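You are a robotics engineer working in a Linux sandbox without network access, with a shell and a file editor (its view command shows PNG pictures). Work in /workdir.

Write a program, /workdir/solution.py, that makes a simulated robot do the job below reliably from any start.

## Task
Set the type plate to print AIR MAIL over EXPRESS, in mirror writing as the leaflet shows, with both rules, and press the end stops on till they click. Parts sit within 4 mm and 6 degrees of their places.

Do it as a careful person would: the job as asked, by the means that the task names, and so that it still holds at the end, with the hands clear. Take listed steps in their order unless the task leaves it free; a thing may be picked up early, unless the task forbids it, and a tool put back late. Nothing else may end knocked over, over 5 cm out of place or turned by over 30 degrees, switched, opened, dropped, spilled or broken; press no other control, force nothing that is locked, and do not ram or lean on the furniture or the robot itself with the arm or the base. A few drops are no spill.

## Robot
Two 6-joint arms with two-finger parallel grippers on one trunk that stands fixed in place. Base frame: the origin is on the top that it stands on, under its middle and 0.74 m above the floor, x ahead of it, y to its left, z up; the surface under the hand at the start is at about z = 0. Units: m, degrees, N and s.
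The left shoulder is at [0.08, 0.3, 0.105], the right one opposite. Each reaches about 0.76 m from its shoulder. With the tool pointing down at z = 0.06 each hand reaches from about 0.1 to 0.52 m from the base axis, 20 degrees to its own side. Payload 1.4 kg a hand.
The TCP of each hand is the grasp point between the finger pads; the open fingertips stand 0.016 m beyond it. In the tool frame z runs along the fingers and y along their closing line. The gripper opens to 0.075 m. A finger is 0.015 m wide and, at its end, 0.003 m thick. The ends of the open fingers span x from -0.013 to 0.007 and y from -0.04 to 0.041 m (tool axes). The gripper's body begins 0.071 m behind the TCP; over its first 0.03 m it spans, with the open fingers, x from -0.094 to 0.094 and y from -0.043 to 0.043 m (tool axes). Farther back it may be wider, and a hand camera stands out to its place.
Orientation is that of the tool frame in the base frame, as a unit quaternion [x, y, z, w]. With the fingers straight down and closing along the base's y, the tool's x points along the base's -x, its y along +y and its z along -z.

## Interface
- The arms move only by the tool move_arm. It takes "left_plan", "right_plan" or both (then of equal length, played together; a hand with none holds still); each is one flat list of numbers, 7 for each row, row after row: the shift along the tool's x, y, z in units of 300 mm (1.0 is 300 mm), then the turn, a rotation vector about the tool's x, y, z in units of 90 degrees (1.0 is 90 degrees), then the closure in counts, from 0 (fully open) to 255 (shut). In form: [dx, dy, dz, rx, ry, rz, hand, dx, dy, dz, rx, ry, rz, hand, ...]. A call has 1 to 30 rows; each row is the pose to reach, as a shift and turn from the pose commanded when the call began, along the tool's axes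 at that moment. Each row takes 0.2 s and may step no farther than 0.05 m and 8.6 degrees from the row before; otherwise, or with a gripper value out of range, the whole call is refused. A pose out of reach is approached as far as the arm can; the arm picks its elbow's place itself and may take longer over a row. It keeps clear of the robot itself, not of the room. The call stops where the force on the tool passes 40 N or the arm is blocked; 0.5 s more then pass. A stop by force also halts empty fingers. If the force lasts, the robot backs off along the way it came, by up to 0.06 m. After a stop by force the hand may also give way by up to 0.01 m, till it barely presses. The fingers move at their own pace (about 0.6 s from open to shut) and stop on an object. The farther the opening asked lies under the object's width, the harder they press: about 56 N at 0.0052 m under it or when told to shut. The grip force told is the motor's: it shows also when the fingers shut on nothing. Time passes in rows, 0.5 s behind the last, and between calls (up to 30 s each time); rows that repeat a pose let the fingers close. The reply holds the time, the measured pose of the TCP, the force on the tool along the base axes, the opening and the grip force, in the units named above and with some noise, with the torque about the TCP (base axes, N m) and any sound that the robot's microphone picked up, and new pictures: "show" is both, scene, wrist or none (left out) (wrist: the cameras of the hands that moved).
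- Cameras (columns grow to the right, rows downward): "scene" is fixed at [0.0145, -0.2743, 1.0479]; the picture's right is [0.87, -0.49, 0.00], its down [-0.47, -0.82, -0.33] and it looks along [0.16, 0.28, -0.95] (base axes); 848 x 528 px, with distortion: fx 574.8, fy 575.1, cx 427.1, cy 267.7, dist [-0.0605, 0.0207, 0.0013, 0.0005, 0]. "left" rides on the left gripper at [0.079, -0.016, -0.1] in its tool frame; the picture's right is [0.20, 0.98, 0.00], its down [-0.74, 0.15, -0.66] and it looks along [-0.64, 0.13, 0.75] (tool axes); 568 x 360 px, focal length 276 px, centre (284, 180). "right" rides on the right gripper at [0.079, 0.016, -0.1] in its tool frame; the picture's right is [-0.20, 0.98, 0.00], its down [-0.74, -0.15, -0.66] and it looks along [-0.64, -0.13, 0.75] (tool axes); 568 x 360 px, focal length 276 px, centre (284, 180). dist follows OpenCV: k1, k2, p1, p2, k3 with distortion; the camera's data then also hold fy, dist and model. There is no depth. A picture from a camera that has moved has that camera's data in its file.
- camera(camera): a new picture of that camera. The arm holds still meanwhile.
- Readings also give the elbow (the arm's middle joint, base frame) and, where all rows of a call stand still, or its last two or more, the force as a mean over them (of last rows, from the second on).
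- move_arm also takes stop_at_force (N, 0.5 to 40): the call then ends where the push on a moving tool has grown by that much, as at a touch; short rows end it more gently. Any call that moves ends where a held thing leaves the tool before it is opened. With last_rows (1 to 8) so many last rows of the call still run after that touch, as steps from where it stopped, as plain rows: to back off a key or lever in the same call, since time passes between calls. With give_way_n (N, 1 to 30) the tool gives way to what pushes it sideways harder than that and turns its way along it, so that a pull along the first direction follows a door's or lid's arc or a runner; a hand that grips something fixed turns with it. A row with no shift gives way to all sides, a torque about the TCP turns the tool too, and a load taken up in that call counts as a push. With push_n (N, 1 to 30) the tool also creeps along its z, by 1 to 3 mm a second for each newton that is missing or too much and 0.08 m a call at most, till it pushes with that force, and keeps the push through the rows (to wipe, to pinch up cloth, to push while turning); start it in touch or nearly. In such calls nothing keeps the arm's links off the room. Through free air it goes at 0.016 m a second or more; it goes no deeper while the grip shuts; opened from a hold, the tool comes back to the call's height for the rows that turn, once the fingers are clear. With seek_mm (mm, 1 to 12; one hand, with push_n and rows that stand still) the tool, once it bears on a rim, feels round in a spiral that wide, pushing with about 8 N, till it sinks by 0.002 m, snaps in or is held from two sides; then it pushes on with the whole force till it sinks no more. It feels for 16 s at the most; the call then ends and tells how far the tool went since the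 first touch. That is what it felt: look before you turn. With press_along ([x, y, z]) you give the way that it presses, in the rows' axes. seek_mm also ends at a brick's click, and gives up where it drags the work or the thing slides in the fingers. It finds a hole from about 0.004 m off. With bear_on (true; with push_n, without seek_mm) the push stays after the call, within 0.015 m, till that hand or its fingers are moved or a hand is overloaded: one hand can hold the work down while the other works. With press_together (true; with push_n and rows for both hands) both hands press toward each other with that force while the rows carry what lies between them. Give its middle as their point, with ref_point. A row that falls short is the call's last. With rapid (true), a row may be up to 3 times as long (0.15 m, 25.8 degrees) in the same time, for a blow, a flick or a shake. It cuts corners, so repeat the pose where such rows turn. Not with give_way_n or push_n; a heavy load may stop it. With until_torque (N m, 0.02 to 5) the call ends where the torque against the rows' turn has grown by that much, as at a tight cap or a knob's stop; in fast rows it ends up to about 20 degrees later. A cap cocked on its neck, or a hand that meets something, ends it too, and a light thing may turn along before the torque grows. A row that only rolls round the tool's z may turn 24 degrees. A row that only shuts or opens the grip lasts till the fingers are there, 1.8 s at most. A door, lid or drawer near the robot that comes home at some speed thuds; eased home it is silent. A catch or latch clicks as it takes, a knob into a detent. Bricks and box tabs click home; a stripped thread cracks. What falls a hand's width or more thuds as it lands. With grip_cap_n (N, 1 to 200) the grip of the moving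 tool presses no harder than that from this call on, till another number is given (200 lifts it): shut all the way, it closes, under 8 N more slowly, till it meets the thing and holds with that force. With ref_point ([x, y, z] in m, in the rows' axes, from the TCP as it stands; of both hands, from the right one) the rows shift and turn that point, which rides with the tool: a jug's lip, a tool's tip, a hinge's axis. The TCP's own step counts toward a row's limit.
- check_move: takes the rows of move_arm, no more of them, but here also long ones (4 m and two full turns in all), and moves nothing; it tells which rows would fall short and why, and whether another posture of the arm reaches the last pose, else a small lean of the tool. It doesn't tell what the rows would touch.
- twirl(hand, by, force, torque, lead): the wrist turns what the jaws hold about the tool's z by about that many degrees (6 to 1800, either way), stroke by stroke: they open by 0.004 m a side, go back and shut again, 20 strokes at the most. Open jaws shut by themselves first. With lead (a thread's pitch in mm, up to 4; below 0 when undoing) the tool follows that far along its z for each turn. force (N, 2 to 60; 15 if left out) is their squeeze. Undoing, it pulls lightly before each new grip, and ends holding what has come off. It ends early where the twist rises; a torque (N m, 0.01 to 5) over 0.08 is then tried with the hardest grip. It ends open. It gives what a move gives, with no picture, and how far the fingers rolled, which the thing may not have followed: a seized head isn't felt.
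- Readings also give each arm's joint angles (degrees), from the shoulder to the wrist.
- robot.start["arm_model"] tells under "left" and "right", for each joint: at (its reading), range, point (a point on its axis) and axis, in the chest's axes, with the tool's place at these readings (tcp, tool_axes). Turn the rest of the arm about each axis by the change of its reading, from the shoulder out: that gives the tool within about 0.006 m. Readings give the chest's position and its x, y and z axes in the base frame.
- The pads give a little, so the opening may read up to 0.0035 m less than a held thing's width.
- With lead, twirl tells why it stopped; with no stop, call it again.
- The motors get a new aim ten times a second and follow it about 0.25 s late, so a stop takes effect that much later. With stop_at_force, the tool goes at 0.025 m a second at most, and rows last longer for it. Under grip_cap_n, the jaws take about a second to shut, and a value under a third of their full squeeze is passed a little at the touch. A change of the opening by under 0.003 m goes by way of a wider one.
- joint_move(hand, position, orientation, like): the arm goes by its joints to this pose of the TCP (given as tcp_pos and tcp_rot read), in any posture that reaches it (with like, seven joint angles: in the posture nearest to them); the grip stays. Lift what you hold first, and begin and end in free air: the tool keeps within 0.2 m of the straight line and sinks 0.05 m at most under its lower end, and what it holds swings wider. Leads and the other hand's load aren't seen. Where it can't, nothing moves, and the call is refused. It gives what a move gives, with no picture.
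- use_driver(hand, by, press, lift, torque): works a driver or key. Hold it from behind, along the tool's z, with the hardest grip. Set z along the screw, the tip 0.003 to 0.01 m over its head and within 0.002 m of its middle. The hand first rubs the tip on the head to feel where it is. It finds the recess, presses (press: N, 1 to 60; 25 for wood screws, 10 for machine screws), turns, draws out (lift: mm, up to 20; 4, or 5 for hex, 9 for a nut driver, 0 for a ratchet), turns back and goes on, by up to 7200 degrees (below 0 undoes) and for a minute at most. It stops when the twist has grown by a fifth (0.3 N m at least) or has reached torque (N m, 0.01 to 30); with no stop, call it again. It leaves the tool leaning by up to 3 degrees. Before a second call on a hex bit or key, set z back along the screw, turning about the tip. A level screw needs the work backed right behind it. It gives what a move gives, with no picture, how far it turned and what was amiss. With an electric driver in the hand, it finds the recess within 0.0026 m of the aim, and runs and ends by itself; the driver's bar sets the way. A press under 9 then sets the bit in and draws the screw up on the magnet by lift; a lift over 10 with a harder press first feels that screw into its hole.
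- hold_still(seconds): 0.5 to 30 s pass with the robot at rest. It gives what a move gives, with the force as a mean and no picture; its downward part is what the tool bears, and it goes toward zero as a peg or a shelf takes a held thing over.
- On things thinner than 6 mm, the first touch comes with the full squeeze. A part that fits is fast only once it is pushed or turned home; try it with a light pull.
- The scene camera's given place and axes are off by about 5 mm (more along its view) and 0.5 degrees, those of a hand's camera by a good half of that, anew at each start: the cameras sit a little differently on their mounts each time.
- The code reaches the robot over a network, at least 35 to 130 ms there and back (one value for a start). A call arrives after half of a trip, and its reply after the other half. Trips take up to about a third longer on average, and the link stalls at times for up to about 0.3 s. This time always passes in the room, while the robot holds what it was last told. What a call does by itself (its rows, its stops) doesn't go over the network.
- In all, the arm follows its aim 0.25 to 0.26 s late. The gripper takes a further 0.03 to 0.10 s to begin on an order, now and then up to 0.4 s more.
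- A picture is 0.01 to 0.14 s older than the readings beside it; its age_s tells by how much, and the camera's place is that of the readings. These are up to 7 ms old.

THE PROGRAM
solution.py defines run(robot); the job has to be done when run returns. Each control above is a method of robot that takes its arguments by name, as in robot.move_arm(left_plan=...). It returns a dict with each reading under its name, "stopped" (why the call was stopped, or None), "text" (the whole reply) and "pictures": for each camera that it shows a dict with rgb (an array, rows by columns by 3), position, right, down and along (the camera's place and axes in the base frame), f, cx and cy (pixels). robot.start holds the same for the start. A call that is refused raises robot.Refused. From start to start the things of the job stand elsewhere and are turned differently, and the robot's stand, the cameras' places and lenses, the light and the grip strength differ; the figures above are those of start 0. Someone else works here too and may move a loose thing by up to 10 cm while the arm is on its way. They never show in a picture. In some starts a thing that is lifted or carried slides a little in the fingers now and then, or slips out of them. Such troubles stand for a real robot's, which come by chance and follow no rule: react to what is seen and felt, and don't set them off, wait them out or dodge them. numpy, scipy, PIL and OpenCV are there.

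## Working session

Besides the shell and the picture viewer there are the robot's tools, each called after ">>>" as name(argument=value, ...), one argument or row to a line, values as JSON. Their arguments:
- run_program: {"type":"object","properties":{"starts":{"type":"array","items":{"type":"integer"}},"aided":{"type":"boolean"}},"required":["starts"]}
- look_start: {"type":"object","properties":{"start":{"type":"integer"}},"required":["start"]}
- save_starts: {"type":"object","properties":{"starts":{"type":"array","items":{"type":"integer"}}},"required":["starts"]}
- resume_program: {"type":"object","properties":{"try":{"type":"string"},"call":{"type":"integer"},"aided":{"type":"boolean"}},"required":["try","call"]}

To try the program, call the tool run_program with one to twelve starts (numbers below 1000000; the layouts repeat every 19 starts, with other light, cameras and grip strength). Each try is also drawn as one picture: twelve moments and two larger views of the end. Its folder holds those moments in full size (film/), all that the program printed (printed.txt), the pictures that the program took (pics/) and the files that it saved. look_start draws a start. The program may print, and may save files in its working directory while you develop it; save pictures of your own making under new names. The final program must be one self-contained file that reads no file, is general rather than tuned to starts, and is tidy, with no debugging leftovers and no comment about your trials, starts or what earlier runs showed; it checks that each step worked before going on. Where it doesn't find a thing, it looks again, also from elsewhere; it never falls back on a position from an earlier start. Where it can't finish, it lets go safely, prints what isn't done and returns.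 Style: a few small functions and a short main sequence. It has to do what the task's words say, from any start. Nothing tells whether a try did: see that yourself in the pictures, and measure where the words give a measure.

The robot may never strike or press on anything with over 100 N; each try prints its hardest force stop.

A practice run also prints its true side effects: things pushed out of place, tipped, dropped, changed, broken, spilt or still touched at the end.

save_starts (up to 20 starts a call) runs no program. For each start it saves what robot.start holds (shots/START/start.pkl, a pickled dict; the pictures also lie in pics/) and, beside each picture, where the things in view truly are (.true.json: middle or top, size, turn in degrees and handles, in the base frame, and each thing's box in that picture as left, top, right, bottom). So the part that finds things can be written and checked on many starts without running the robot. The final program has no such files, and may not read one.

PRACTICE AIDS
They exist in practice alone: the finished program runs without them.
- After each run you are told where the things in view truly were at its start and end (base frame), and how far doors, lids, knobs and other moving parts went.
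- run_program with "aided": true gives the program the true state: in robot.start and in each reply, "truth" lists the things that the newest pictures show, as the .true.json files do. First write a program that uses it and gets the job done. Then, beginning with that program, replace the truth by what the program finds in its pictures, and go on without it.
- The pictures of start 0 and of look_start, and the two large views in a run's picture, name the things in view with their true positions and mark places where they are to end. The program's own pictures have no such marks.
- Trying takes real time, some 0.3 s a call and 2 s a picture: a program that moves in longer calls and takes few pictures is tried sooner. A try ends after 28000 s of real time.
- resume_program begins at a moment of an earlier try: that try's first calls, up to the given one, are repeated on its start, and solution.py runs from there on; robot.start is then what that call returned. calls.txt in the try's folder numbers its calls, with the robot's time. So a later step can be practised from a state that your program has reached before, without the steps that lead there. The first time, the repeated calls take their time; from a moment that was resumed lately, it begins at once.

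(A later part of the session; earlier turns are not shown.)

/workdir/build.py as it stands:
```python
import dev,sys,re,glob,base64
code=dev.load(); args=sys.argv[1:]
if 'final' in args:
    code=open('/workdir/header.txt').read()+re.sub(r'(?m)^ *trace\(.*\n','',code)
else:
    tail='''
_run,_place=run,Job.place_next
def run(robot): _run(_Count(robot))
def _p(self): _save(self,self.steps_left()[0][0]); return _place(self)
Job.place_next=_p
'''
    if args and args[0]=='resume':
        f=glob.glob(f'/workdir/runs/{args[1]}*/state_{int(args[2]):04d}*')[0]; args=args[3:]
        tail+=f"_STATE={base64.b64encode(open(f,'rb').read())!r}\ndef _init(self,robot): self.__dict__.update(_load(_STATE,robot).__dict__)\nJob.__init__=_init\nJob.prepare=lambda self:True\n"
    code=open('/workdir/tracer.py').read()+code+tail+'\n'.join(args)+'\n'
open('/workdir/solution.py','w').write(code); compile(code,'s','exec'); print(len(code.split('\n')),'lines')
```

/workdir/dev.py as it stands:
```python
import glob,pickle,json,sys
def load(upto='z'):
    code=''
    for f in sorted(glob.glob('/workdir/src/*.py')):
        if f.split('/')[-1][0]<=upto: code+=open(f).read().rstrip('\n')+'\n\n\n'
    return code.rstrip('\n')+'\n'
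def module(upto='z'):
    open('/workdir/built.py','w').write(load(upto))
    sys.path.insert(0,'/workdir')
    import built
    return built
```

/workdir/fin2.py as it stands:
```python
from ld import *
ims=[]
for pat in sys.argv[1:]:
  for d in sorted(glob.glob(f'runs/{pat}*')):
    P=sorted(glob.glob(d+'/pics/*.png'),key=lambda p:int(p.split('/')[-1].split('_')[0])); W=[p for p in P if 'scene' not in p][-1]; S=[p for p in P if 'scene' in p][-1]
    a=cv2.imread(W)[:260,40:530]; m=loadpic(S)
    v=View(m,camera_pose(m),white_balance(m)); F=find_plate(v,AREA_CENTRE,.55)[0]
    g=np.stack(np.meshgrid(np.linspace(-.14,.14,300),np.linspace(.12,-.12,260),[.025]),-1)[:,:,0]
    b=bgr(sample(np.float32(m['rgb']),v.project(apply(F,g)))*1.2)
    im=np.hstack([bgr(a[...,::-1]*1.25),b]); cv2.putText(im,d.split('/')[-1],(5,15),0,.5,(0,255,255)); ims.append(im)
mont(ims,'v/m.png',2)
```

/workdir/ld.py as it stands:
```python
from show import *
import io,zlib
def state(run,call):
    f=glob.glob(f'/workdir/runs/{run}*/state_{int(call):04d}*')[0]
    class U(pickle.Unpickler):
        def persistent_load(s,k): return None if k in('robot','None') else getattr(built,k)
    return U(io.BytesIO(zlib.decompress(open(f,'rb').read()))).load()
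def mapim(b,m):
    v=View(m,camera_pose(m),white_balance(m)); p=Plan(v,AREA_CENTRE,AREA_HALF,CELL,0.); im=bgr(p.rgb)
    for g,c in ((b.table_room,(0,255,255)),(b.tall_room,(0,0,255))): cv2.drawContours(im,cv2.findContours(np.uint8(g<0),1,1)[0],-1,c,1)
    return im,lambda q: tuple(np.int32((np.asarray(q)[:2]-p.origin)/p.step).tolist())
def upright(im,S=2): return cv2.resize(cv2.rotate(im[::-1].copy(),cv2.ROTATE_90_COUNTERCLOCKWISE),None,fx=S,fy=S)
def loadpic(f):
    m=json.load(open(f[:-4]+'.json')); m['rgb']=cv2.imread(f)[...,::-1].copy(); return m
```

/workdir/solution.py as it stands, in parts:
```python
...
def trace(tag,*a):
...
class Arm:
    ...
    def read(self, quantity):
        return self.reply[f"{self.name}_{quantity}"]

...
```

```bash
cd /workdir; python3 - <<'E'
import glob,re,os,collections
n=0; rows=[]; picks=collections.Counter()
for d in sorted(glob.glob('runs/*_start*')):
    f=d+'/trace.txt'
    if not os.path.exists(f) or int(d[5:8])<25: continue
    if '_STATE=' in open(d+'/solution.py').read(): continue
    n+=1; k=0; kind=None; ev=[]
    for l in open(f):
        w=l.split()
        if len(w)<3: continue
        if w[1]=='move': kind=w[2]
        if w[1]=='grip': k+=1; picks['rule' if kind=='rule' else 'stop' if kind=='stop' else 'block']+=1
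        if w[1]=='setback' and 'slipped out' in l: ev.append(f'{kind}@{k}')
        if w[1]=='setback' and 'slid' in l: ev.append(f'({kind}@{k})')
    if ev: print(d[5:],k,' '.join(ev))
print(n,picks)
E
```

```text
029_start3 26 (A@6)
035_start18 32 (S@23)
035_start6 10 I@2 (blank@5)
039_start5 24 (A@8)
040_start103 23 (R@14)
040_start104 22 (blank@5) (A@8)
040_start117 28 P@15
059_start54 35 rule@6 rule@26
061_start310 28 P@15
062_start314 28 (I@9)
073_start2046 29 A@8 stop@28
073_start400 28 (stop@27)
80 Counter({'block': 1500, 'rule': 167, 'stop': 137})
```

```bash
cd /workdir; N=$(grep -n "slipped out" runs/073_start2046/trace.txt | tail -1 | cut -d: -f1); sed -n "$((N-16)),$((N+6))p" runs/073_start2046/trace.txt | sed -E 's/ +/ /g; s/\[ /[/g' | cut -c1-170; sed -n 300,413p src/j_hand.py; grep -n "the way is blocked" runs/074_start3003/printed.txt
```

```text
754 plate R t=1011.9 55 0.92 0.73 [0.2 -0.4 0.4 0.1 -0.3 -0.1]
755 aim R t=1011.9 [-0.9 0. 2.5 -0.1 0.1 0.1]
756 plate R t=1013.3 50 0.91 0.88 [0.4 0.2 1. 0.2 -0.4 -0.2]
757 aim R t=1013.3 [-0.4 0.3 -0.6 -0.2 0.3 0.2]
758 plate R t=1015.7 51 0.93 0.92 [0.5 -0.3 1.2 0.3 -0.5 0. ]
759 plate R t=1015.7 51 0.93 0.92 [-0. 0. 0.8 0.3 -0.4 0. ]
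760 stop down R t=1015.7 [-0.8 0. 5.7 -0.3 0.3 -0.1] [-0.2, 0.6, 0.8]
761 stopped R t=1018.7 stopped in row 5 (right hand): it sank and bears again, or is held from two sides; the commanded pose is now the measured one [0.7, 1.2, -0.9]
762 plate R t=1018.7 50 0.94 0.94 [-0.1 0. 0.9 0.3 -0.3 -0.1]
763 stop pressed R t=1018.7 True [-1.3 -0.5 -1.5 0.3 0.8 0.2] [0.7, 1.2, -0.9]
764 move stop cost 0.01 right (0.256,-0.269,120) lean 15 w 21 mid 0 skew 0 set spot None
765 part R t=1027.6 stop(0.258,-0.267,120) 30 1.00 [3.2 -0.1 2.2 -0.2 0.6 0. ]
766 part R t=1029.5 stop(0.257,-0.265,120) 30 1.00 [2.1 -0.4 1.1 -0.2 0. -0. ]
767 part R t=1030.9 stop(0.256,-0.264,120) 30 1.00 [1. -0.3 1.1 0. 0.3 -0. ]
768 grasp R t=1030.9 [-0.5 0. -0.6 0. 0.2 -0. ]
769 grip R t=1032.3 -0.70
770 setback the part has slipped out
771 survey plate (0.372,-0.125,178) N(0.408,-0.321,85) T(0.341,-0.382,-90)
772 survey plate (0.372,-0.125,178) N(0.408,-0.321,85) T(0.341,-0.382,-90) stop(0.256,-0.262,0)
773 plate R t=1047.6 111 0.99 0.98 [-0.1 0. -0.4 -0.1 -0.1 0.8]
774 plate R t=1049.6 127 0.97 0.96 [-0.7 0.4 -0.1 -0.1 0.1 0.5]
775 plate R t=1052.4 117 0.96 0.96 [-1.1 0.7 -0.3 -0.2 0.2 0.3]
776 move stop cost 0.01 right (0.256,-0.262,150) lean 15 w 21 mid 0 skew 0 set spot None

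    def lay_aside(self):
        """Put what the hand still holds down on a free spot."""
        if self.holding:
            frames, room = self.bench.free_frames(self.held.kind)
            cost = grip_cost(self, self.bench, frames, Grip(inv(self.hold), self.width))
            self.put_down(frames.reshape(-1, 4, 4)[(cost + lying_cost(self.bench, frames, room)).argmin()])
        else:
            self.held, self.bench.dropped = None, True
        self.grip(FULL_OPENING)

    def miss(self, target):
        """How far the held part is seen to be from a pose on the plate."""
        high = target[2, 3] > PLATE_FLOOR + RELIEF
        if high or self.held.kind != "stop":
            self.check(self.see_held(widely=high), "the part has slid in the fingers")
        self.see_plate()
        return untwist(inv(self.plate @ target) @ self.tool @ self.hold)

    def bring(self, target, step=10 * MM):
        self.move(self.plate @ target @ inv(self.hold), step=step, rest=2, look=True)
        return self.miss(target)

    def aim(self, target, tolerance):
        """Bring the held part to a pose over the plate by sight; False if it rests on something."""
        for _ in range(6):
            miss = self.bring(target)
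            trace("aim", self, miss)
            if (np.abs(miss) < tolerance).all() or miss[2] > 5 * MM:
                break
        return miss[2] < 5 * MM

    def sink(self, entry):
        """Lower the held block or rule into its channel; whether it is down."""
        length = self.held.shape.half[0]
        along = 0.8 * MM if self.held.kind == "rule" else 2 * MM
        height = (12.5 if self.held.kind == "rule" else 11) * MM
        if not self.aim(raised(entry, height), [along, 0.8 * MM, 2 * MM, 0.03, 0.03, min(0.025, 0.6 * MM / length)]):
            return False
        self.rise(-height - 7 * MM, step=2 * MM, look=True)
        miss = self.miss(entry)
        trace("sunk", self, miss, self.read("wrist_force"))
        return miss[2] + abs(miss[4]) * length < 4 * MM

    def close_up(self, slot):
        """Slide the held block along its channel till it lies against its neighbour; whether it has stayed down."""
        self.rise(6 * MM, look=True)
        for _ in range(5):
            miss = self.miss(slot)
            trace("slide", self, miss, self.read("wrist_force"))
            closed, down = miss[0] > -1.0 * MM, miss[2] < 3 * MM
            if closed and down or miss[2] > 5.5 * MM:
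                break
            step = self.plate[:3, 0] * (2 * MM - miss[0]) * (not closed) - UP * max(miss[2], 0)
            self.send([shift(*step) @ self.command], step=2 * MM, rest=1, look=True)
        return down and abs(miss[1]) < 2 * MM

    def press_on(self, slot):
        """Lower the held end stop over its pin and press it home; whether it clicked."""
        if not self.aim(raised(slot, 17 * MM), [1.2 * MM, 1.2 * MM, 2.5 * MM, 0.03, 0.03, 1]):
            return False
        above_tip = self.bring(raised(slot, 5 * MM), 2 * MM)[2] + 5 * MM - PIN_HEIGHT
        trace("stop down", self, self.miss(slot), self.read("wrist_force"))
        if above_tip > -3 * MM:
            self.correct_range(above_tip if above_tip < 4 * MM else 0)
            return False
        for force in (22, 32):
            self.send([], rest=5, push_n=force, seek_mm=2, press_along=(self.tool[:3, :3].T @ -UP).tolist(), look=True)
            trace("stop pressed", self, "snap" in self.reply["text"], self.miss(slot), self.read("wrist_force"))
            if "snap" in self.reply["text"]:
                return True
        return False

    def correct_range(self, too_high):
        """A touch has shown the held part to be lower than it seems: it lies farther along the line of sight."""
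        sight = self.hold[:3, 3] - self.mount[:3, 3]
        farther = shift(*sight * too_high / -(self.tool[2, :3] @ sight))
        self.hold, self.grasp = farther @ self.hold, farther @ self.grasp

    def entry(self, slot):
        """Where the held part goes down: a block leaves a gap to its neighbour."""
        if self.held.kind not in BLOCK_KINDS:
            return slot
        line = [part.place[0] - PITCH for part in self.bench.placed if abs(part.place[1] - slot[1, 3]) < 10 * MM]
        return shift(min(line + [slot[0, 3]]) - 5 * MM, *slot[1:3, 3])

    def set_in(self, slot):
        entry, block = self.entry(slot), self.held.kind in BLOCK_KINDS
        self.travel(raised(self.bench.plate @ entry @ inv(self.hold), HOVER - 5 * MM))
        self.miss(raised(entry, HOVER))
        seat = self.press_on if self.held.kind == "stop" else self.sink
        for nudge in NUDGES[:5 if block else None]:
            self.aim(raised(entry, 27 * MM), [2 * MM, 2 * MM, 3 * MM, 1, 1, 1])
            if seat(entry @ shift(*nudge)) and (not block or self.close_up(slot)):
                break
            self.rise(20 * MM, step=8 * MM)
        else:
            raise Setback("the part does not go in")
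        self.held.frame = slot
        self.bench.placed.append(self.let_go())
        if block:
            self.check_seat()

    def check_seat(self):
        """Make sure that the block just let go sits in its place; if not, it counts as fallen on the plate."""
        part, plate = self.bench.placed[-1], self.bench.fit_plate(self.view(), self.bench.plate, STEADY).frame
        frame = plate @ part.frame
        fit = fit_edges(self.view_of(frame, plate), part.shape.edges, frame, ON_TABLE / 2, (8, 5, 3, 2))
        miss = np.abs(untwist(inv(frame) @ fit.frame))
        trace("sits", self, part.kind, fit.hits, fit.share, miss)
        if fit.share < 0.3 or (miss[[0, 1, 5]] > [4 * MM, 1.7 * MM, 5 * DEG]).any():
            self.bench.placed.pop()
            self.bench.dropped = True
            raise Setback("the block does not sit in its place")
1:Setback: the way is blocked.
```

```bash
cd /workdir; d=runs/074_start3003; ls $d; grep -n "camera\|joint_move" $d/calls.txt | cut -d: -f2 | tr '\n' ';' | cut -c1-900; echo; ls $d/pics/*scene.png | xargs -n1 basename | tr '\n' ' '; echo; grep -l "way is blocked" runs/*/printed.txt | tr '\n' ' '; for f in $(grep -l "way is blocked" runs/0[5-7]*/trace.txt); do grep -B3 "way is blocked" $f | sed -E 's/ +/ /g' | cut -c1-220; done | head -30
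```

```text
calls.txt
film
film.png
pics
printed.txt
solution.py
1 2.0 s joint_move;3 4.2 s joint_move;5 5.7 s camera;10 14.2 s camera;263 498.0 s joint_move;264 498.1 s camera;268 506.1 s camera;461 865.1 s camera;514 957.9 s joint_move;534 997.8 s joint_move;537 1004.3 s camera;

000_scene.png 006_scene.png 012_scene.png 306_scene.png 310_scene.png 513_scene.png 591_scene.png 
runs/018_start5/printed.txt runs/019_start5/printed.txt runs/029_start2/printed.txt runs/030_start4/printed.txt runs/031_start10/printed.txt runs/031_start15/printed.txt runs/031_start17/printed.txt runs/034_start6/printed.txt runs/035_start6/printed.txt runs/036_start6/printed.txt runs/039_start6/printed.txt runs/040_start116/printed.txt runs/051_start202/printed.txt runs/051_start208/printed.txt runs/056_start16/printed.txt runs/074_start3003/printed.txt 28 survey plate (0.492,0.030,92) L(0.665,0.051,180) N(0.606,0.117,175) T(0.665,0.051,0) stop(0.088,0.017,0) stop(0.700,0.104,0)
29 held L t=1208.7 [11, 11, 11, 0, 11, 0, 8] 1.00 [0.1 0. 0.5 0. 0. 0. ]
30 stopped L t=1223.5 stopped in row 14 (left hand): the force on the tool passed its limit at 46 N (the readings are from after the stop); the commanded pose is now the measured one [-1.3, -1.0, 0.4]
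31 setback the way is blocked
32 stopped L t=1228.5 stopped in row 7 (left hand): the force on the tool passed its limit at 52 N (the readings are from after the stop); the commanded pose is now the measured one [-0.4, -2.0, 1.9]
33 setback the way is blocked
34 stopped L t=1233.0 stopped in row 7 (left hand): the force on the tool passed its limit at 44 N (the readings are from after the stop); the commanded pose is now the measured one [1.4, -1.0, -0.3]
35 setback the way is blocked
36 stopped L t=1237.5 stopped in row 7 (left hand): the force on the tool passed its limit at 47 N (the readings are from after the stop); the commanded pose is now the measured one [0.8, -1.5, 2.5]
37 setback the way is blocked
38 stopped L t=1241.7 stopped in row 6 (left hand): the force on the tool passed its limit at 51 N (the readings are from after the stop); the commanded pose is now the measured one [0.3, -1.9, 1.5]
39 setback the way is blocked
40 stopped L t=1246.2 stopped in row 7 (left hand): the force on the tool passed its limit at 50 N (the readings are from after the stop); the commanded pose is now the measured one [-0.9, -1.4, 0.6]
41 setback the way is blocked
42 stopped L t=1250.6 stopped in row 6 (left hand): the force on the tool passed its limit at 50 N (the readings are from after the stop); the commanded pose is now the measured one [-2.3, -2.6, 1.2]
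43 setback the way is blocked
44 stopped L t=1254.8 stopped in row 5 (left hand): the force on the tool passed its limit at 48 N (the readings are from after the stop); the commanded pose is now the measured one [0.0, -1.1, 1.7]
45 setback the way is blocked
46 stopped L t=1259.2 stopped in row 6 (left hand): the force on the tool passed its limit at 44 N (the readings are from after the stop); the commanded pose is now the measured one [-0.9, -2.1, -0.5]
47 setback the way is blocked
48 stopped L t=1263.5 stopped in row 6 (left hand): the force on the tool passed its limit at 50 N (the readings are from after the stop); the commanded pose is now the measured one [-0.2, -2.5, 1.1]
49 setback the way is blocked
50 stopped L t=1267.8 stopped in row 6 (left hand): the force on the tool passed its limit at 54 N (the readings are from after the stop); the commanded pose is now the measured one [-0.8, -2.6, 3.6]
51 setback the way is blocked
52 stopped L t=1272.0 stopped in row 5 (left hand): the force on the tool passed its limit at 52 N (the readings are from after the stop); the commanded pose is now the measured one [0.1, -1.0, 1.0]
53 setback the way is blocked
54 stopped L t=1276.3 stopped in row 6 (left hand): the force on the tool passed its limit at 52 N (the readings are from after the stop); the commanded pose is now the measured one [0.4, -1.3, -0.3]
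55 setback the way is blocked
56 stopped L t=1280.7 stopped in row 6 (left hand): the force on the tool passed its limit at 49 N (the readings are from after the stop); the commanded pose is now the measured one [0.4, -0.7, 0.3]
57 setback the way is blocked
```

```bash
cd /workdir && python3 build.py final && cp solution.py final_bak10.py && wc solution.py && python3 -c "import ast;ast.parse(open('solution.py').read())" && awk '{ if (length($0)>130) print NR": "length($0) }' solution.py | head; grep -n "trace\|open(\|pickle\|base64" solution.py | cut -c1-140 | head
```

```text
2082 lines
  2081  13301 104325 solution.py
```

>>> run_program(
  starts=[3012,3013,3014,3015,3016,3017,3018,3019,3020,3021,3022,3023],
)

```text
start 3012: the program ran to its end; ended at 902 s after 504 calls; force stops 0; side effects: none; picture: runs/077_start3012/film.png
truly, at the start (base frame, m): type plate middle [0.31, 0.0, 0.011], turned -90.0 degrees; letter a type block middle [0.185, 0.054, 0.012], turned 163.0 degrees; letter i type block middle [0.284, 0.175, 0.012], turned 96.0 degrees; letter r type block middle [0.261, -0.17, 0.012], turned 156.0 degrees; blank type block middle [0.463, -0.349, 0.01], turned 77.0 degrees; letter m type block middle [0.151, 0.199, 0.012], turned -174.0 degrees; letter i type block middle [0.112, 0.112, 0.012], turned -2.0 degrees; letter l type block middle [0.425, 0.158, 0.012], turned 109.0 degrees; letter e type block middle [0.152, -0.127, 0.012], turned -88.0 degrees; letter x type block middle [0.418, 0.215, 0.012], turned -53.0 degrees; letter p type block middle [0.161, -0.224, 0.012], turned 117.0 degrees; letter r type block middle [0.251, 0.232, 0.012], turned 144.0 degrees; letter e type block middle [0.457,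 0.068, 0.012], turned 128.0 degrees; letter s type block middle [0.165, -0.3, 0.012], turned -60.0 degrees; letter s type block middle [0.508, -0.157, 0.012], turned -75.0 degrees; type rule middle [0.397, 0.317, 0.012], turned 2.0 degrees
truly, at the end (base frame, m): type plate middle [0.31, 0.0, 0.011], turned -90.0 degrees; letter a type block middle [0.336, -0.082, 0.021], turned -90.0 degrees; letter i type block middle [0.336, -0.062, 0.021], turned 90.0 degrees; letter r type block middle [0.336, -0.042, 0.021], turned -90.0 degrees; blank type block middle [0.336, -0.022, 0.019], turned 90.0 degrees; letter m type block middle [0.336, -0.002, 0.021], turned -90.0 degrees; letter a type block middle [0.336, 0.018, 0.021], turned -90.0 degrees; letter i type block middle [0.336, 0.038, 0.021], turned 90.0 degrees; letter l type block middle [0.336, 0.058, 0.021], turned -90.0 degrees; letter e type block middle [0.284, -0.072, 0.021], turned -90.0 degrees; letter x type block middle [0.284, -0.052, 0.021], turned -90.0 degrees; letter p type block middle [0.284, -0.032, 0.021], turned -90.0 degrees; letter r type block middle [0.284, -0.012, 0.021], turned -90.0 degrees; letter e type block middle [0.284, 0.008, 0.021], turned -90.0 degrees; letter s type block middle [0.284, 0.048, 0.021], turned 89.0 degrees; letter s type block middle [0.284, 0.028, 0.021], turned 90.0 degrees
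The plate is set.

start 3013: the program ran to its end; ended at 775 s after 453 calls; force stops 0; side effects: none; picture: runs/077_start3013/film.png
truly, at the start (base frame, m): type plate middle [0.431, -0.205, 0.011], turned -45.0 degrees; letter a type block middle [0.547, -0.308, 0.012], turned 6.0 degrees; letter r type block middle [0.504, 0.02, 0.012], turned 153.0 degrees; blank type block middle [0.646, -0.107, 0.01], turned -73.0 degrees; letter m type block middle [0.16, -0.184, 0.012], turned -41.0 degrees; letter a type block middle [0.193, 0.023, 0.012], turned 92.0 degrees; letter i type block middle [0.362, -0.315, 0.012], turned -161.0 degrees; letter l type block middle [0.423, -0.035, 0.012], turned -65.0 degrees; letter e type block middle [0.614, -0.322, 0.012], turned 99.0 degrees; letter x type block middle [0.142, 0.08, 0.012], turned -98.0 degrees; letter p type block middle [0.622, -0.204, 0.012], turned -143.0 degrees; letter r type block middle [0.236, -0.005, 0.012], turned 119.0 degrees; letter e type block middle [0.263, -0.08, 0.012], turned -31.0 degrees; letter s type block middle [0.643, -0.389, 0.012], turned 99.0 degrees; letter s type block middle [0.488, -0.089, 0.012], turned 20.0 degrees; type rule middle [0.344, 0.038, 0.012], turned 155.0 degrees
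truly, at the end (base frame, m): type plate middle [0.431, -0.205, 0.011], turned -45.0 degrees; letter a type block middle [0.437, -0.174, 0.021], turned -45.0 degrees; letter i type block middle [0.423, -0.16, 0.021], turned 135.0 degrees; letter r type block middle [0.422, -0.232, 0.021], turned -45.0 degrees; blank type block middle [0.466, -0.202, 0.019], turned 135.0 degrees; letter m type block middle [0.452, -0.188, 0.021], turned -45.0 degrees; letter a type block middle [0.508, -0.245, 0.021], turned -45.0 degrees; letter i type block middle [0.494, -0.231, 0.021], turned 135.0 degrees; letter l type block middle [0.408, -0.146, 0.021], turned -44.0 degrees; letter e type block middle [0.408, -0.218, 0.021], turned -45.0 degrees; letter x type block middle [0.45, -0.26, 0.021], turned 135.0 degrees; letter p type block middle [0.436, -0.246, 0.021], turned -45.0 degrees; letter r type block middle [0.48, -0.216, 0.021], turned -45.0 degrees; letter e type block middle [0.464, -0.275, 0.021], turned -45.0 degrees; letter s type block middle [0.379, -0.19, 0.021], turned 135.0 degrees; letter s type block middle [0.394, -0.204, 0.021], turned -45.0 degrees
The plate is set.

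start 3014: the program ran to its end; ended at 4639 s after 1453 calls; force stops 0; side effects: none; picture: runs/077_start3014/film.png
truly, at the start (base frame, m): type plate middle [0.36, 0.05, 0.011], turned -90.0 degrees; letter a type block middle [0.351, 0.235, 0.012], turned 118.0 degrees; letter i type block middle [0.453, -0.251, 0.012], turned 5.0 degrees; letter r type block middle [0.345, 0.324, 0.012], turned 159.0 degrees; blank type block middle [0.335, -0.333, 0.01], turned 5.0 degrees; letter a type block middle [0.284, 0.285, 0.012], turned 72.0 degrees; letter i type block middle [0.282, 0.237, 0.012], turned -172.0 degrees; letter l type block middle [0.481, 0.014, 0.012], turned -4.0 degrees; letter e type block middle [0.366, -0.255, 0.012], turned -108.0 degrees; letter x type block middle [0.498, 0.116, 0.012], turned 24.0 degrees; letter p type block middle [0.48, -0.113, 0.012], turned -147.0 degrees; letter r type block middle [0.437, 0.381, 0.012], turned 16.0 degrees; letter e type block middle [0.457, 0.212, 0.012], turned -142.0 degrees; letter s type block middle [0.574, -0.098, 0.012], turned -75.0 degrees; letter s type block middle [0.112, -0.153, 0.012], turned -148.0 degrees; type rule middle [0.399, 0.26, 0.012], turned 85.0 degrees
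truly, at the end (base frame, m): type plate middle [0.36, 0.05, 0.011], turned -90.0 degrees; letter a type block middle [0.386, -0.032, 0.021], turned -90.0 degrees; letter i type block middle [0.386, 0.088, 0.021], turned 90.0 degrees; letter r type block middle [0.386, 0.008, 0.021], turned -90.0 degrees; blank type block middle [0.386, 0.028, 0.019], turned 90.0 degrees; letter m type block middle [0.386, 0.048, 0.021], turned -90.0 degrees; letter a type block middle [0.386, 0.068, 0.021], turned -90.0 degrees; letter i type block middle [0.386, -0.012, 0.021], turned 90.0 degrees; letter l type block middle [0.386, 0.109, 0.021], turned -91.0 degrees; letter e type block middle [0.334, -0.022, 0.021], turned -90.0 degrees; letter x type block middle [0.334, -0.002, 0.021], turned -90.0 degrees; letter p type block middle [0.334, 0.018, 0.021], turned -90.0 degrees; letter r type block middle [0.334, 0.038, 0.021], turned -90.0 degrees; letter e type block middle [0.334, 0.058, 0.021], turned -90.0 degrees; letter s type block middle [0.334, 0.078, 0.021], turned -90.0 degrees; letter s type block middle [0.334, 0.098, 0.021], turned -90.0 degrees
Setback: the plate is not where it was.
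Setback: the part lies otherwise.
Setback: the plate is not where it was.
Setback: the part is not the one expected.
Setback: the part is not the one expected.
Setback: the part is not the one expected.
Setback: the part is not the one expected.
Setback: the part is not the one expected.
Setback: the part is not the one expected.
Setback: the part is not where it was.
Setback: the part is not the one expected.
Setback: the part is not the one expected.
Setback: the part is not the one expected.
Setback: the part lies otherwise.
Setback: the part is not the one expected.
Setback: the part is not the one expected.
Setback: the part is not the one expected.
Setback: the part is not the one expected.
Setback: the part is not the one expected.
Setback: the part is not the one expected.
Setback: the part is not the one expected.
Setback: the part lies otherwise.
Setback: the part is not the one expected.
Setback: the part is not the one expected.
Setback: the way is blocked.
Setback: the way is blocked.
Setback: the part is not the one expected.
Setback: the way is blocked.
Setback: the way is blocked.
Setback: the way is blocked.
Setback: the way is blocked.
Setback: the way is blocked.
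Setback: the way is blocked.
Setback: the way is blocked.
Setback: the way is blocked.
Setback: the way is blocked.
Setback: the way is blocked.
Setback: the way is blocked.
Setback: the way is blocked.
Setback: the way is blocked.
Setback: the way is blocked.
Setback: the way is blocked.
Setback: the way is blocked.
Setback: the way is blocked.
Setback: the way is blocked.
Setback: the way is blocked.
Setback: the way is blocked.
Setback: the way is blocked.
Setback: the way is blocked.
Setback: the way is blocked.
Setback: the way is blocked.
Setback: the way is blocked.
Not set: rule, stop, stop

start 3015: the program ran to its end; ended at 1098 s after 580 calls; force stops 0; side effects: none; picture: runs/077_start3015/film.png
truly, at the start (base frame, m): type plate middle [0.389, -0.12, 0.011], turned 178.0 degrees; letter a type block middle [0.299, 0.066, 0.012], turned -50.0 degrees; letter r type block middle [0.352, 0.051, 0.012], turned 15.0 degrees; letter m type block middle [0.525, 0.017, 0.012], turned -55.0 degrees; letter a type block middle [0.236, -0.16, 0.012], turned 67.0 degrees; letter i type block middle [0.154, -0.045, 0.012], turned -80.0 degrees; letter l type block middle [0.301, 0.146, 0.012], turned 18.0 degrees; letter e type block middle [0.57, -0.378, 0.012], turned 54.0 degrees; letter x type block middle [0.559, 0.119, 0.012], turned -63.0 degrees; letter p type block middle [0.53, -0.489, 0.012], turned -141.0 degrees; letter r type block middle [0.533, 0.214, 0.012], turned 3.0 degrees; letter e type block middle [0.562, -0.141, 0.012], turned 74.0 degrees; letter s type block middle [0.34, -0.488, 0.012], turned 127.0 degrees; letter s type block middle [0.298, -0.377, 0.012], turned -137.0 degrees; type rule middle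 [0.445, 0.109, 0.012], turned -60.0 degrees; type rule middle [0.44, -0.421, 0.012], turned 180.0 degrees
truly, at the end (base frame, m): type plate middle [0.389, -0.12, 0.011], turned 178.0 degrees; letter a type block middle [0.306, -0.144, 0.021], turned 178.0 degrees; letter i type block middle [0.426, -0.147, 0.021], turned 178.0 degrees; letter r type block middle [0.346, -0.144, 0.021], turned 178.0 degrees; blank type block middle [0.366, -0.145, 0.019], turned 178.0 degrees; letter m type block middle [0.386, -0.146, 0.021], turned 178.0 degrees; letter a type block middle [0.406, -0.147, 0.021], turned 178.0 degrees; letter i type block middle [0.326, -0.144, 0.021], turned 178.0 degrees; letter l type block middle [0.446, -0.148, 0.021], turned 178.0 degrees; letter e type block middle [0.397, -0.094, 0.021], turned 178.0 degrees; letter x type block middle [0.337, -0.093, 0.021], turned -2.0 degrees; letter p type block middle [0.357, -0.093, 0.021], turned 178.0 degrees; letter r type block middle [0.377, -0.094, 0.021], turned 178.0 degrees; letter e type block middle [0.317, -0.091, 0.021], turned 178.0 degrees; letter s type block middle [0.438, -0.096, 0.021], turned 178.0 degrees; letter s type block middle [0.417, -0.094, 0.021], turned 178.0 degrees
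Setback: the part is not the one expected.
Setback: the part is not the one expected.
Setback: the part lies otherwise.
Setback: the plate is not where it was.
The plate is set.

start 3016: the program ran to its end; ended at 837 s after 486 calls; force stops 0; side effects: none; picture: runs/077_start3016/film.png
truly, at the start (base frame, m): type plate middle [0.431, -0.205, 0.011], turned -45.0 degrees; letter a type block middle [0.181, 0.06, 0.012], turned -79.0 degrees; letter i type block middle [0.491, -0.092, 0.012], turned -167.0 degrees; letter r type block middle [0.326, -0.33, 0.012], turned 43.0 degrees; blank type block middle [0.666, -0.178, 0.01], turned -58.0 degrees; letter m type block middle [0.254, -0.266, 0.012], turned 127.0 degrees; letter a type block middle [0.16, -0.089, 0.012], turned 42.0 degrees; letter i type block middle [0.553, -0.126, 0.012], turned 120.0 degrees; letter l type block middle [0.353, -0.062, 0.012], turned -41.0 degrees; letter e type block middle [0.542, -0.308, 0.012], turned 41.0 degrees; letter x type block middle [0.296, 0.075, 0.012], turned -111.0 degrees; letter p type block middle [0.6, -0.171, 0.012], turned -139.0 degrees; letter r type block middle [0.196, -0.019, 0.012], turned 23.0 degrees; letter e type block middle [0.336, 0.028, 0.012], turned 10.0 degrees; letter s type block middle [0.652, -0.473, 0.012], turned 57.0 degrees; letter s type block middle [0.532, -0.029, 0.012], turned 115.0 degrees
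truly, at the end (base frame, m): type plate middle [0.431, -0.205, 0.011], turned -45.0 degrees; letter a type block middle [0.438, -0.174, 0.021], turned -45.0 degrees; letter i type block middle [0.494, -0.231, 0.021], turned 135.0 degrees; letter r type block middle [0.48, -0.216, 0.021], turned -45.0 degrees; blank type block middle [0.466, -0.202, 0.019], turned 135.0 degrees; letter m type block middle [0.452, -0.188, 0.021], turned -45.0 degrees; letter a type block middle [0.508, -0.245, 0.021], turned -45.0 degrees; letter i type block middle [0.423, -0.16, 0.021], turned -45.0 degrees; letter l type block middle [0.409, -0.146, 0.021], turned -45.0 degrees; letter e type block middle [0.408, -0.218, 0.021], turned -45.0 degrees; letter x type block middle [0.45, -0.261, 0.021], turned 135.0 degrees; letter p type block middle [0.436, -0.246, 0.021], turned -45.0 degrees; letter r type block middle [0.422, -0.232, 0.021], turned -45.0 degrees; letter e type block middle [0.464, -0.275, 0.021], turned -45.0 degrees; letter s type block middle [0.394, -0.204, 0.021], turned -45.0 degrees; letter s type block middle [0.379, -0.19, 0.021], turned -45.0 degrees
Setback: the part is not the one expected.
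The plate is set.

start 3017: the program ran to its end; ended at 843 s after 475 calls; force stops 0; side effects: none; picture: runs/077_start3017/film.png
truly, at the start (base frame, m): type plate middle [0.36, -0.25, 0.011], turned -90.0 degrees; letter a type block middle [0.479, 0.052, 0.012], turned -162.0 degrees; letter i type block middle [0.528, -0.612, 0.012], turned 79.0 degrees; letter r type block middle [0.379, 0.118, 0.012], turned 132.0 degrees; blank type block middle [0.231, -0.628, 0.01], turned 129.0 degrees; letter m type block middle [0.361, 0.065, 0.012], turned -121.0 degrees; letter a type block middle [0.308, 0.039, 0.012], turned -136.0 degrees; letter i type block middle [0.429, 0.022, 0.012], turned 132.0 degrees; letter l type block middle [0.49, -0.112, 0.012], turned 2.0 degrees; letter e type block middle [0.218, -0.513, 0.012], turned -10.0 degrees; letter x type block middle [0.178, -0.259, 0.012], turned -108.0 degrees; letter p type block middle [0.286, -0.531, 0.012], turned 139.0 degrees; letter r type block middle [0.234, 0.081, 0.012], turned -38.0 degrees; letter e type block middle [0.486, -0.214, 0.012], turned -102.0 degrees; letter s type block middle [0.536, -0.342, 0.012], turned 86.0 degrees; letter s type block middle [0.299, -0.432, 0.012], turned 61.0 degrees
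truly, at the end (base frame, m): type plate middle [0.36, -0.25, 0.011], turned -90.0 degrees; letter a type block middle [0.386, -0.232, 0.021], turned -90.0 degrees; letter i type block middle [0.386, -0.212, 0.021], turned -90.0 degrees; letter r type block middle [0.334, -0.262, 0.021], turned -90.0 degrees; blank type block middle [0.386, -0.272, 0.019], turned 90.0 degrees; letter m type block middle [0.386, -0.252, 0.021], turned -90.0 degrees; letter a type block middle [0.386, -0.332, 0.021], turned -90.0 degrees; letter i type block middle [0.386, -0.312, 0.021], turned -90.0 degrees; letter l type block middle [0.386, -0.192, 0.021], turned -90.0 degrees; letter e type block middle [0.334, -0.322, 0.021], turned -90.0 degrees; letter x type block middle [0.334, -0.302, 0.021], turned -90.0 degrees; letter p type block middle [0.334, -0.282, 0.021], turned -90.0 degrees; letter r type block middle [0.386, -0.292, 0.021], turned -90.0 degrees; letter e type block middle [0.334, -0.242, 0.021], turned -90.0 degrees; letter s type block middle [0.334, -0.202, 0.021], turned -90.0 degrees; letter s type block middle [0.334, -0.222, 0.021], turned -90.0 degrees
The plate is set.

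start 3018: the program ran to its end; ended at 1341 s after 736 calls; force stops 0; side effects: none; picture: runs/077_start3018/film.png
truly, at the start (base frame, m): type plate middle [0.49, 0.032, 0.011], turned 91.0 degrees; letter a type block middle [0.206, 0.236, 0.012], turned -17.0 degrees; letter i type block middle [0.455, 0.239, 0.012], turned 77.0 degrees; letter r type block middle [0.153, 0.02, 0.012], turned 70.0 degrees; blank type block middle [0.811, -0.113, 0.01], turned 24.0 degrees; letter m type block middle [0.31, -0.005, 0.012], turned 78.0 degrees; letter a type block middle [0.078, 0.15, 0.012], turned 82.0 degrees; letter i type block middle [0.255, -0.174, 0.012], turned 149.0 degrees; letter l type block middle [0.201, 0.09, 0.012], turned 147.0 degrees; letter e type block middle [0.368, 0.077, 0.012], turned 161.0 degrees; letter x type block middle [0.476, 0.184, 0.012], turned -173.0 degrees; letter p type block middle [0.655, 0.223, 0.012], turned -165.0 degrees; letter r type block middle [0.132, 0.172, 0.012], turned -152.0 degrees; letter e type block middle [0.269, 0.043, 0.012], turned 105.0 degrees; letter s type block middle [0.705, 0.012, 0.012], turned -3.0 degrees; letter s type block middle [0.592, -0.215, 0.012], turned -141.0 degrees
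truly, at the end (base frame, m): type plate middle [0.49, 0.032, 0.011], turned 91.0 degrees; letter a type block middle [0.463, 0.114, 0.021], turned 91.0 degrees; letter i type block middle [0.465, -0.006, 0.021], turned -89.0 degrees; letter r type block middle [0.463, 0.074, 0.021], turned 91.0 degrees; blank type block middle [0.464, 0.054, 0.019], turned -89.0 degrees; letter m type block middle [0.464, 0.034, 0.021], turned 91.0 degrees; letter a type block middle [0.465, 0.014, 0.021], turned 91.0 degrees; letter i type block middle [0.463, 0.094, 0.021], turned 91.0 degrees; letter l type block middle [0.465, -0.027, 0.021], turned 91.0 degrees; letter e type block middle [0.516, 0.025, 0.021], turned 91.0 degrees; letter x type block middle [0.515, 0.085, 0.021], turned 91.0 degrees; letter p type block middle [0.515, 0.065, 0.021], turned 91.0 degrees; letter r type block middle [0.516, 0.045, 0.021], turned 91.0 degrees; letter e type block middle [0.515, 0.105, 0.021], turned 91.0 degrees; letter s type block middle [0.517, -0.015, 0.021], turned 91.0 degrees; letter s type block middle [0.517, 0.005, 0.021], turned -89.0 degrees
Setback: the hand does not get to the part.
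Setback: the part is not the one expected.
Setback: the part is out of reach.
Setback: the part is not the one expected.
Setback: the hand does not get to the part.
Setback: the part is not the one expected.
Setback: the part has moved.
The plate is set.

start 3019: the program ran to its end; ended at 820 s after 442 calls; force stops 1, the hardest at 40 N; side effects: none; picture: runs/077_start3019/film.png
truly, at the start (base frame, m): type plate middle [0.253, -0.096, 0.011], turned 88.0 degrees; letter a type block middle [0.334, 0.333, 0.012], turned 98.0 degrees; letter i type block middle [0.22, -0.447, 0.012], turned -27.0 degrees; letter r type block middle [0.473, 0.246, 0.012], turned -83.0 degrees; blank type block middle [0.469, -0.271, 0.01], turned 36.0 degrees; letter m type block middle [0.5, 0.198, 0.012], turned -164.0 degrees; letter a type block middle [0.473, -0.09, 0.012], turned -59.0 degrees; letter i type block middle [0.303, 0.065, 0.012], turned 63.0 degrees; letter l type block middle [0.572, 0.205, 0.012], turned 49.0 degrees; letter e type block middle [0.443, -0.168, 0.012], turned 2.0 degrees; letter x type block middle [0.179, 0.169, 0.012], turned 152.0 degrees; letter p type block middle [0.336, -0.376, 0.012], turned -118.0 degrees; letter r type block middle [0.544, -0.049, 0.012], turned -145.0 degrees; letter e type block middle [0.445, 0.112, 0.012], turned -127.0 degrees; letter s type block middle [0.481, -0.045, 0.012], turned 86.0 degrees; letter s type block middle [0.159, -0.258, 0.012], turned 55.0 degrees
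truly, at the end (base frame, m): type plate middle [0.253, -0.096, 0.011], turned 88.0 degrees; letter a type block middle [0.229, -0.013, 0.021], turned 88.0 degrees; letter i type block middle [0.226, -0.133, 0.021], turned 88.0 degrees; letter r type block middle [0.228, -0.053, 0.021], turned 88.0 degrees; blank type block middle [0.228, -0.073, 0.019], turned 88.0 degrees; letter m type block middle [0.227, -0.093, 0.021], turned 88.0 degrees; letter a type block middle [0.226, -0.113, 0.021], turned 88.0 degrees; letter i type block middle [0.229, -0.033, 0.021], turned 88.0 degrees; letter l type block middle [0.226, -0.153, 0.021], turned 88.0 degrees; letter e type block middle [0.281, -0.024, 0.021], turned 88.0 degrees; letter x type block middle [0.28, -0.044, 0.021], turned 88.0 degrees; letter p type block middle [0.28, -0.064, 0.021], turned 88.0 degrees; letter r type block middle [0.279, -0.084, 0.021], turned 88.0 degrees; letter e type block middle [0.279, -0.104, 0.021], turned 88.0 degrees; letter s type block middle [0.278, -0.124, 0.021], turned 88.0 degrees; letter s type block middle [0.278, -0.144, 0.021], turned 88.0 degrees
The plate is set.

start 3020: the program ran to its end; ended at 1029 s after 554 calls; force stops 0; side effects: none; picture: runs/077_start3020/film.png
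truly, at the start (base frame, m): type plate middle [0.431, -0.205, 0.011], turned -45.0 degrees; letter a type block middle [0.2, -0.062, 0.012], turned 98.0 degrees; letter i type block middle [0.305, -0.29, 0.012], turned -84.0 degrees; blank type block middle [0.559, -0.411, 0.01], turned 173.0 degrees; letter m type block middle [0.549, -0.115, 0.012], turned 145.0 degrees; letter a type block middle [0.334, 0.025, 0.012], turned -60.0 degrees; letter i type block middle [0.455, 0.051, 0.012], turned -33.0 degrees; letter l type block middle [0.424, -0.004, 0.012], turned -112.0 degrees; letter e type block middle [0.259, -0.324, 0.012], turned -31.0 degrees; letter x type block middle [0.593, -0.192, 0.012], turned -18.0 degrees; letter p type block middle [0.647, -0.3, 0.012], turned 112.0 degrees; letter r type block middle [0.326, 0.146, 0.012], turned -1.0 degrees; letter e type block middle [0.09, -0.003, 0.012], turned 27.0 degrees; letter s type block middle [0.73, -0.257, 0.012], turned -148.0 degrees; letter s type block middle [0.552, -0.319, 0.012], turned 47.0 degrees; type rule middle [0.153, -0.264, 0.012], turned 123.0 degrees
truly, at the end (base frame, m): type plate middle [0.431, -0.205, 0.011], turned -45.0 degrees; letter a type block middle [0.508, -0.245, 0.021], turned -45.0 degrees; letter i type block middle [0.494, -0.231, 0.021], turned 135.0 degrees; letter r type block middle [0.422, -0.232, 0.021], turned -45.0 degrees; blank type block middle [0.466, -0.202, 0.019], turned 135.0 degrees; letter m type block middle [0.451, -0.188, 0.021], turned -45.0 degrees; letter a type block middle [0.437, -0.174, 0.021], turned -45.0 degrees; letter i type block middle [0.423, -0.16, 0.021], turned -45.0 degrees; letter l type block middle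 [0.409, -0.146, 0.021], turned -45.0 degrees; letter e type block middle [0.464, -0.274, 0.021], turned -45.0 degrees; letter x type block middle [0.45, -0.26, 0.021], turned -45.0 degrees; letter p type block middle [0.436, -0.246, 0.021], turned -45.0 degrees; letter r type block middle [0.48, -0.217, 0.021], turned -45.0 degrees; letter e type block middle [0.407, -0.218, 0.021], turned -45.0 degrees; letter s type block middle [0.379, -0.19, 0.021], turned 135.0 degrees; letter s type block middle [0.393, -0.204, 0.021], turned -45.0 degrees
Setback: the part has moved.
Setback: the part has moved.
The plate is set.

start 3021: the program ran to its end; ended at 795 s after 435 calls; force stops 0; side effects: none; picture: runs/077_start3021/film.png
truly, at the start (base frame, m): type plate middle [0.31, 0.0, 0.011], turned -90.0 degrees; letter a type block middle [0.433, 0.103, 0.012], turned -48.0 degrees; letter i type block middle [0.332, -0.412, 0.012], turned 22.0 degrees; letter r type block middle [0.269, 0.234, 0.012], turned -133.0 degrees; blank type block middle [0.427, -0.328, 0.01], turned 73.0 degrees; letter m type block middle [0.19, 0.047, 0.012], turned 34.0 degrees; letter a type block middle [0.419, 0.274, 0.012], turned -14.0 degrees; letter i type block middle [0.467, 0.351, 0.012], turned -58.0 degrees; letter l type block middle [0.232, 0.163, 0.012], turned -139.0 degrees; letter e type block middle [0.382, -0.359, 0.012], turned -10.0 degrees; letter x type block middle [0.453, 0.017, 0.012], turned 150.0 degrees; letter p type block middle [0.173, -0.117, 0.012], turned 129.0 degrees; letter r type block middle [0.255, 0.359, 0.012], turned -62.0 degrees; letter e type block middle [0.501, -0.072, 0.012], turned 25.0 degrees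; letter s type block middle [0.225, -0.23, 0.012], turned 123.0 degrees; letter s type block middle [0.397, -0.23, 0.012], turned 25.0 degrees
truly, at the end (base frame, m): type plate middle [0.31, 0.0, 0.011], turned -90.0 degrees; letter a type block middle [0.336, -0.082, 0.021], turned -90.0 degrees; letter i type block middle [0.336, -0.062, 0.021], turned 90.0 degrees; letter r type block middle [0.284, -0.012, 0.021], turned -90.0 degrees; blank type block middle [0.336, -0.022, 0.019], turned 90.0 degrees; letter m type block middle [0.336, -0.002, 0.021], turned -90.0 degrees; letter a type block middle [0.336, 0.018, 0.021], turned -90.0 degrees; letter i type block middle [0.336, 0.038, 0.021], turned -90.0 degrees; letter l type block middle [0.336, 0.058, 0.021], turned -90.0 degrees; letter e type block middle [0.284, -0.072, 0.021], turned -90.0 degrees; letter x type block middle [0.284, -0.052, 0.021], turned 90.0 degrees; letter p type block middle [0.284, -0.032, 0.021], turned -90.0 degrees; letter r type block middle [0.336, -0.042, 0.021], turned -90.0 degrees; letter e type block middle [0.284, 0.008, 0.021], turned -90.0 degrees; letter s type block middle [0.284, 0.048, 0.021], turned -90.0 degrees; letter s type block middle [0.284, 0.028, 0.021], turned 90.0 degrees
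The plate is set.

start 3022: the program ran to its end; ended at 1002 s after 548 calls; force stops 0; side effects: none; picture: runs/077_start3022/film.png
truly, at the start (base frame, m): type plate middle [0.36, -0.05, 0.011], turned -90.0 degrees; letter a type block middle [0.234, -0.144, 0.012], turned -150.0 degrees; letter i type block middle [0.18, -0.416, 0.012], turned 12.0 degrees; letter r type block middle [0.261, 0.191, 0.012], turned 121.0 degrees; blank type block middle [0.349, -0.333, 0.01], turned 176.0 degrees; letter m type block middle [0.212, 0.22, 0.012], turned -163.0 degrees; letter a type block middle [0.562, -0.031, 0.012], turned 160.0 degrees; letter i type block middle [0.55, -0.136, 0.012], turned 131.0 degrees; letter l type block middle [0.236, 0.094, 0.012], turned -74.0 degrees; letter e type block middle [0.245, -0.332, 0.012], turned -2.0 degrees; letter x type block middle [0.387, 0.217, 0.012], turned -36.0 degrees; letter p type block middle [0.539, -0.292, 0.012], turned 53.0 degrees; letter r type block middle [0.506, 0.309, 0.012], turned -163.0 degrees; letter e type block middle [0.468, 0.216, 0.012], turned -178.0 degrees; letter s type block middle [0.439, -0.265, 0.012], turned -168.0 degrees; letter s type block middle [0.307, -0.391, 0.012], turned 118.0 degrees
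truly, at the end (base frame, m): type plate middle [0.36, -0.05, 0.011], turned -90.0 degrees; letter a type block middle [0.386, -0.132, 0.021], turned -90.0 degrees; letter i type block middle [0.386, -0.112, 0.021], turned 90.0 degrees; letter r type block middle [0.386, -0.092, 0.021], turned -90.0 degrees; blank type block middle [0.386, -0.072, 0.019], turned -90.0 degrees; letter m type block middle [0.386, -0.052, 0.021], turned -90.0 degrees; letter a type block middle [0.386, -0.032, 0.021], turned -90.0 degrees; letter i type block middle [0.386, -0.012, 0.021], turned 90.0 degrees; letter l type block middle [0.386, 0.008, 0.021], turned -90.0 degrees; letter e type block middle [0.334, -0.122, 0.021], turned -90.0 degrees; letter x type block middle [0.334, -0.102, 0.021], turned -90.0 degrees; letter p type block middle [0.334, -0.082, 0.021], turned -90.0 degrees; letter r type block middle [0.334, -0.062, 0.021], turned -90.0 degrees; letter e type block middle [0.334, -0.042, 0.021], turned -90.0 degrees; letter s type block middle [0.334, -0.002, 0.021], turned -90.0 degrees; letter s type block middle [0.334, -0.022, 0.021], turned -90.0 degrees
Setback: the part is not the one expected.
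The plate is set.

start 3023: the program ran to its end; ended at 954 s after 497 calls; force stops 0; side effects: none; picture: runs/077_start3023/film.png
truly, at the start (base frame, m): type plate middle [0.31, 0.0, 0.011], turned -90.0 degrees; letter a type block middle [0.455, 0.024, 0.012], turned -80.0 degrees; letter i type block middle [0.166, -0.29, 0.012], turned -54.0 degrees; letter r type block middle [0.116, 0.075, 0.012], turned -161.0 degrees; blank type block middle [0.194, -0.23, 0.01], turned 163.0 degrees; letter m type block middle [0.365, 0.135, 0.012], turned 78.0 degrees; letter a type block middle [0.295, 0.258, 0.012], turned 117.0 degrees; letter l type block middle [0.156, 0.209, 0.012], turned 69.0 degrees; letter e type block middle [0.55, -0.085, 0.012], turned 152.0 degrees; letter x type block middle [0.167, 0.119, 0.012], turned -70.0 degrees; letter p type block middle [0.498, -0.154, 0.012], turned -76.0 degrees; letter r type block middle [0.165, -0.044, 0.012], turned -33.0 degrees; letter e type block middle [0.27, 0.184, 0.012], turned 56.0 degrees; letter s type block middle [0.347, -0.375, 0.012], turned -93.0 degrees; letter s type block middle [0.367, -0.245, 0.012], turned 30.0 degrees; type rule middle [0.437, 0.329, 0.012], turned -104.0 degrees
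truly, at the end (base frame, m): type plate middle [0.31, 0.0, 0.011], turned -90.0 degrees; letter a type block middle [0.336, -0.082, 0.021], turned -90.0 degrees; letter i type block middle [0.336, -0.062, 0.021], turned 90.0 degrees; letter r type block middle [0.284, -0.012, 0.021], turned -90.0 degrees; blank type block middle [0.336, -0.022, 0.019], turned -90.0 degrees; letter m type block middle [0.336, -0.002, 0.021], turned -90.0 degrees; letter a type block middle [0.336, 0.018, 0.021], turned -90.0 degrees; letter i type block middle [0.336, 0.038, 0.021], turned -90.0 degrees; letter l type block middle [0.336, 0.058, 0.021], turned -90.0 degrees; letter e type block middle [0.284, 0.008, 0.021], turned -90.0 degrees; letter x type block middle [0.284, -0.052, 0.021], turned -90.0 degrees; letter p type block middle [0.284, -0.032, 0.021], turned -90.0 degrees; letter r type block middle [0.336, -0.042, 0.021], turned -90.0 degrees; letter e type block middle [0.284, -0.072, 0.021], turned -90.0 degrees; letter s type block middle [0.284, 0.028, 0.021], turned 90.0 degrees; letter s type block middle [0.284, 0.048, 0.021], turned 90.0 degrees
Setback: the part has moved.
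The plate is set.
```

```bash
cd /workdir && python3 fin2.py 077; ls runs/077_start3014 | head; ls runs/077_start3014/pics | wc -l; ls runs/077_start3014/film
```

```text
calls.txt
film
film.png
pics
printed.txt
solution.py
1354
00_0s.png
01_506s.png
02_1556s.png
03_2050s.png
04_2640s.png
05_3116s.png
06_3473s.png
07_3932s.png
08_4052s.png
09_4287s.png
10_4521s.png
11_4639s.png
```

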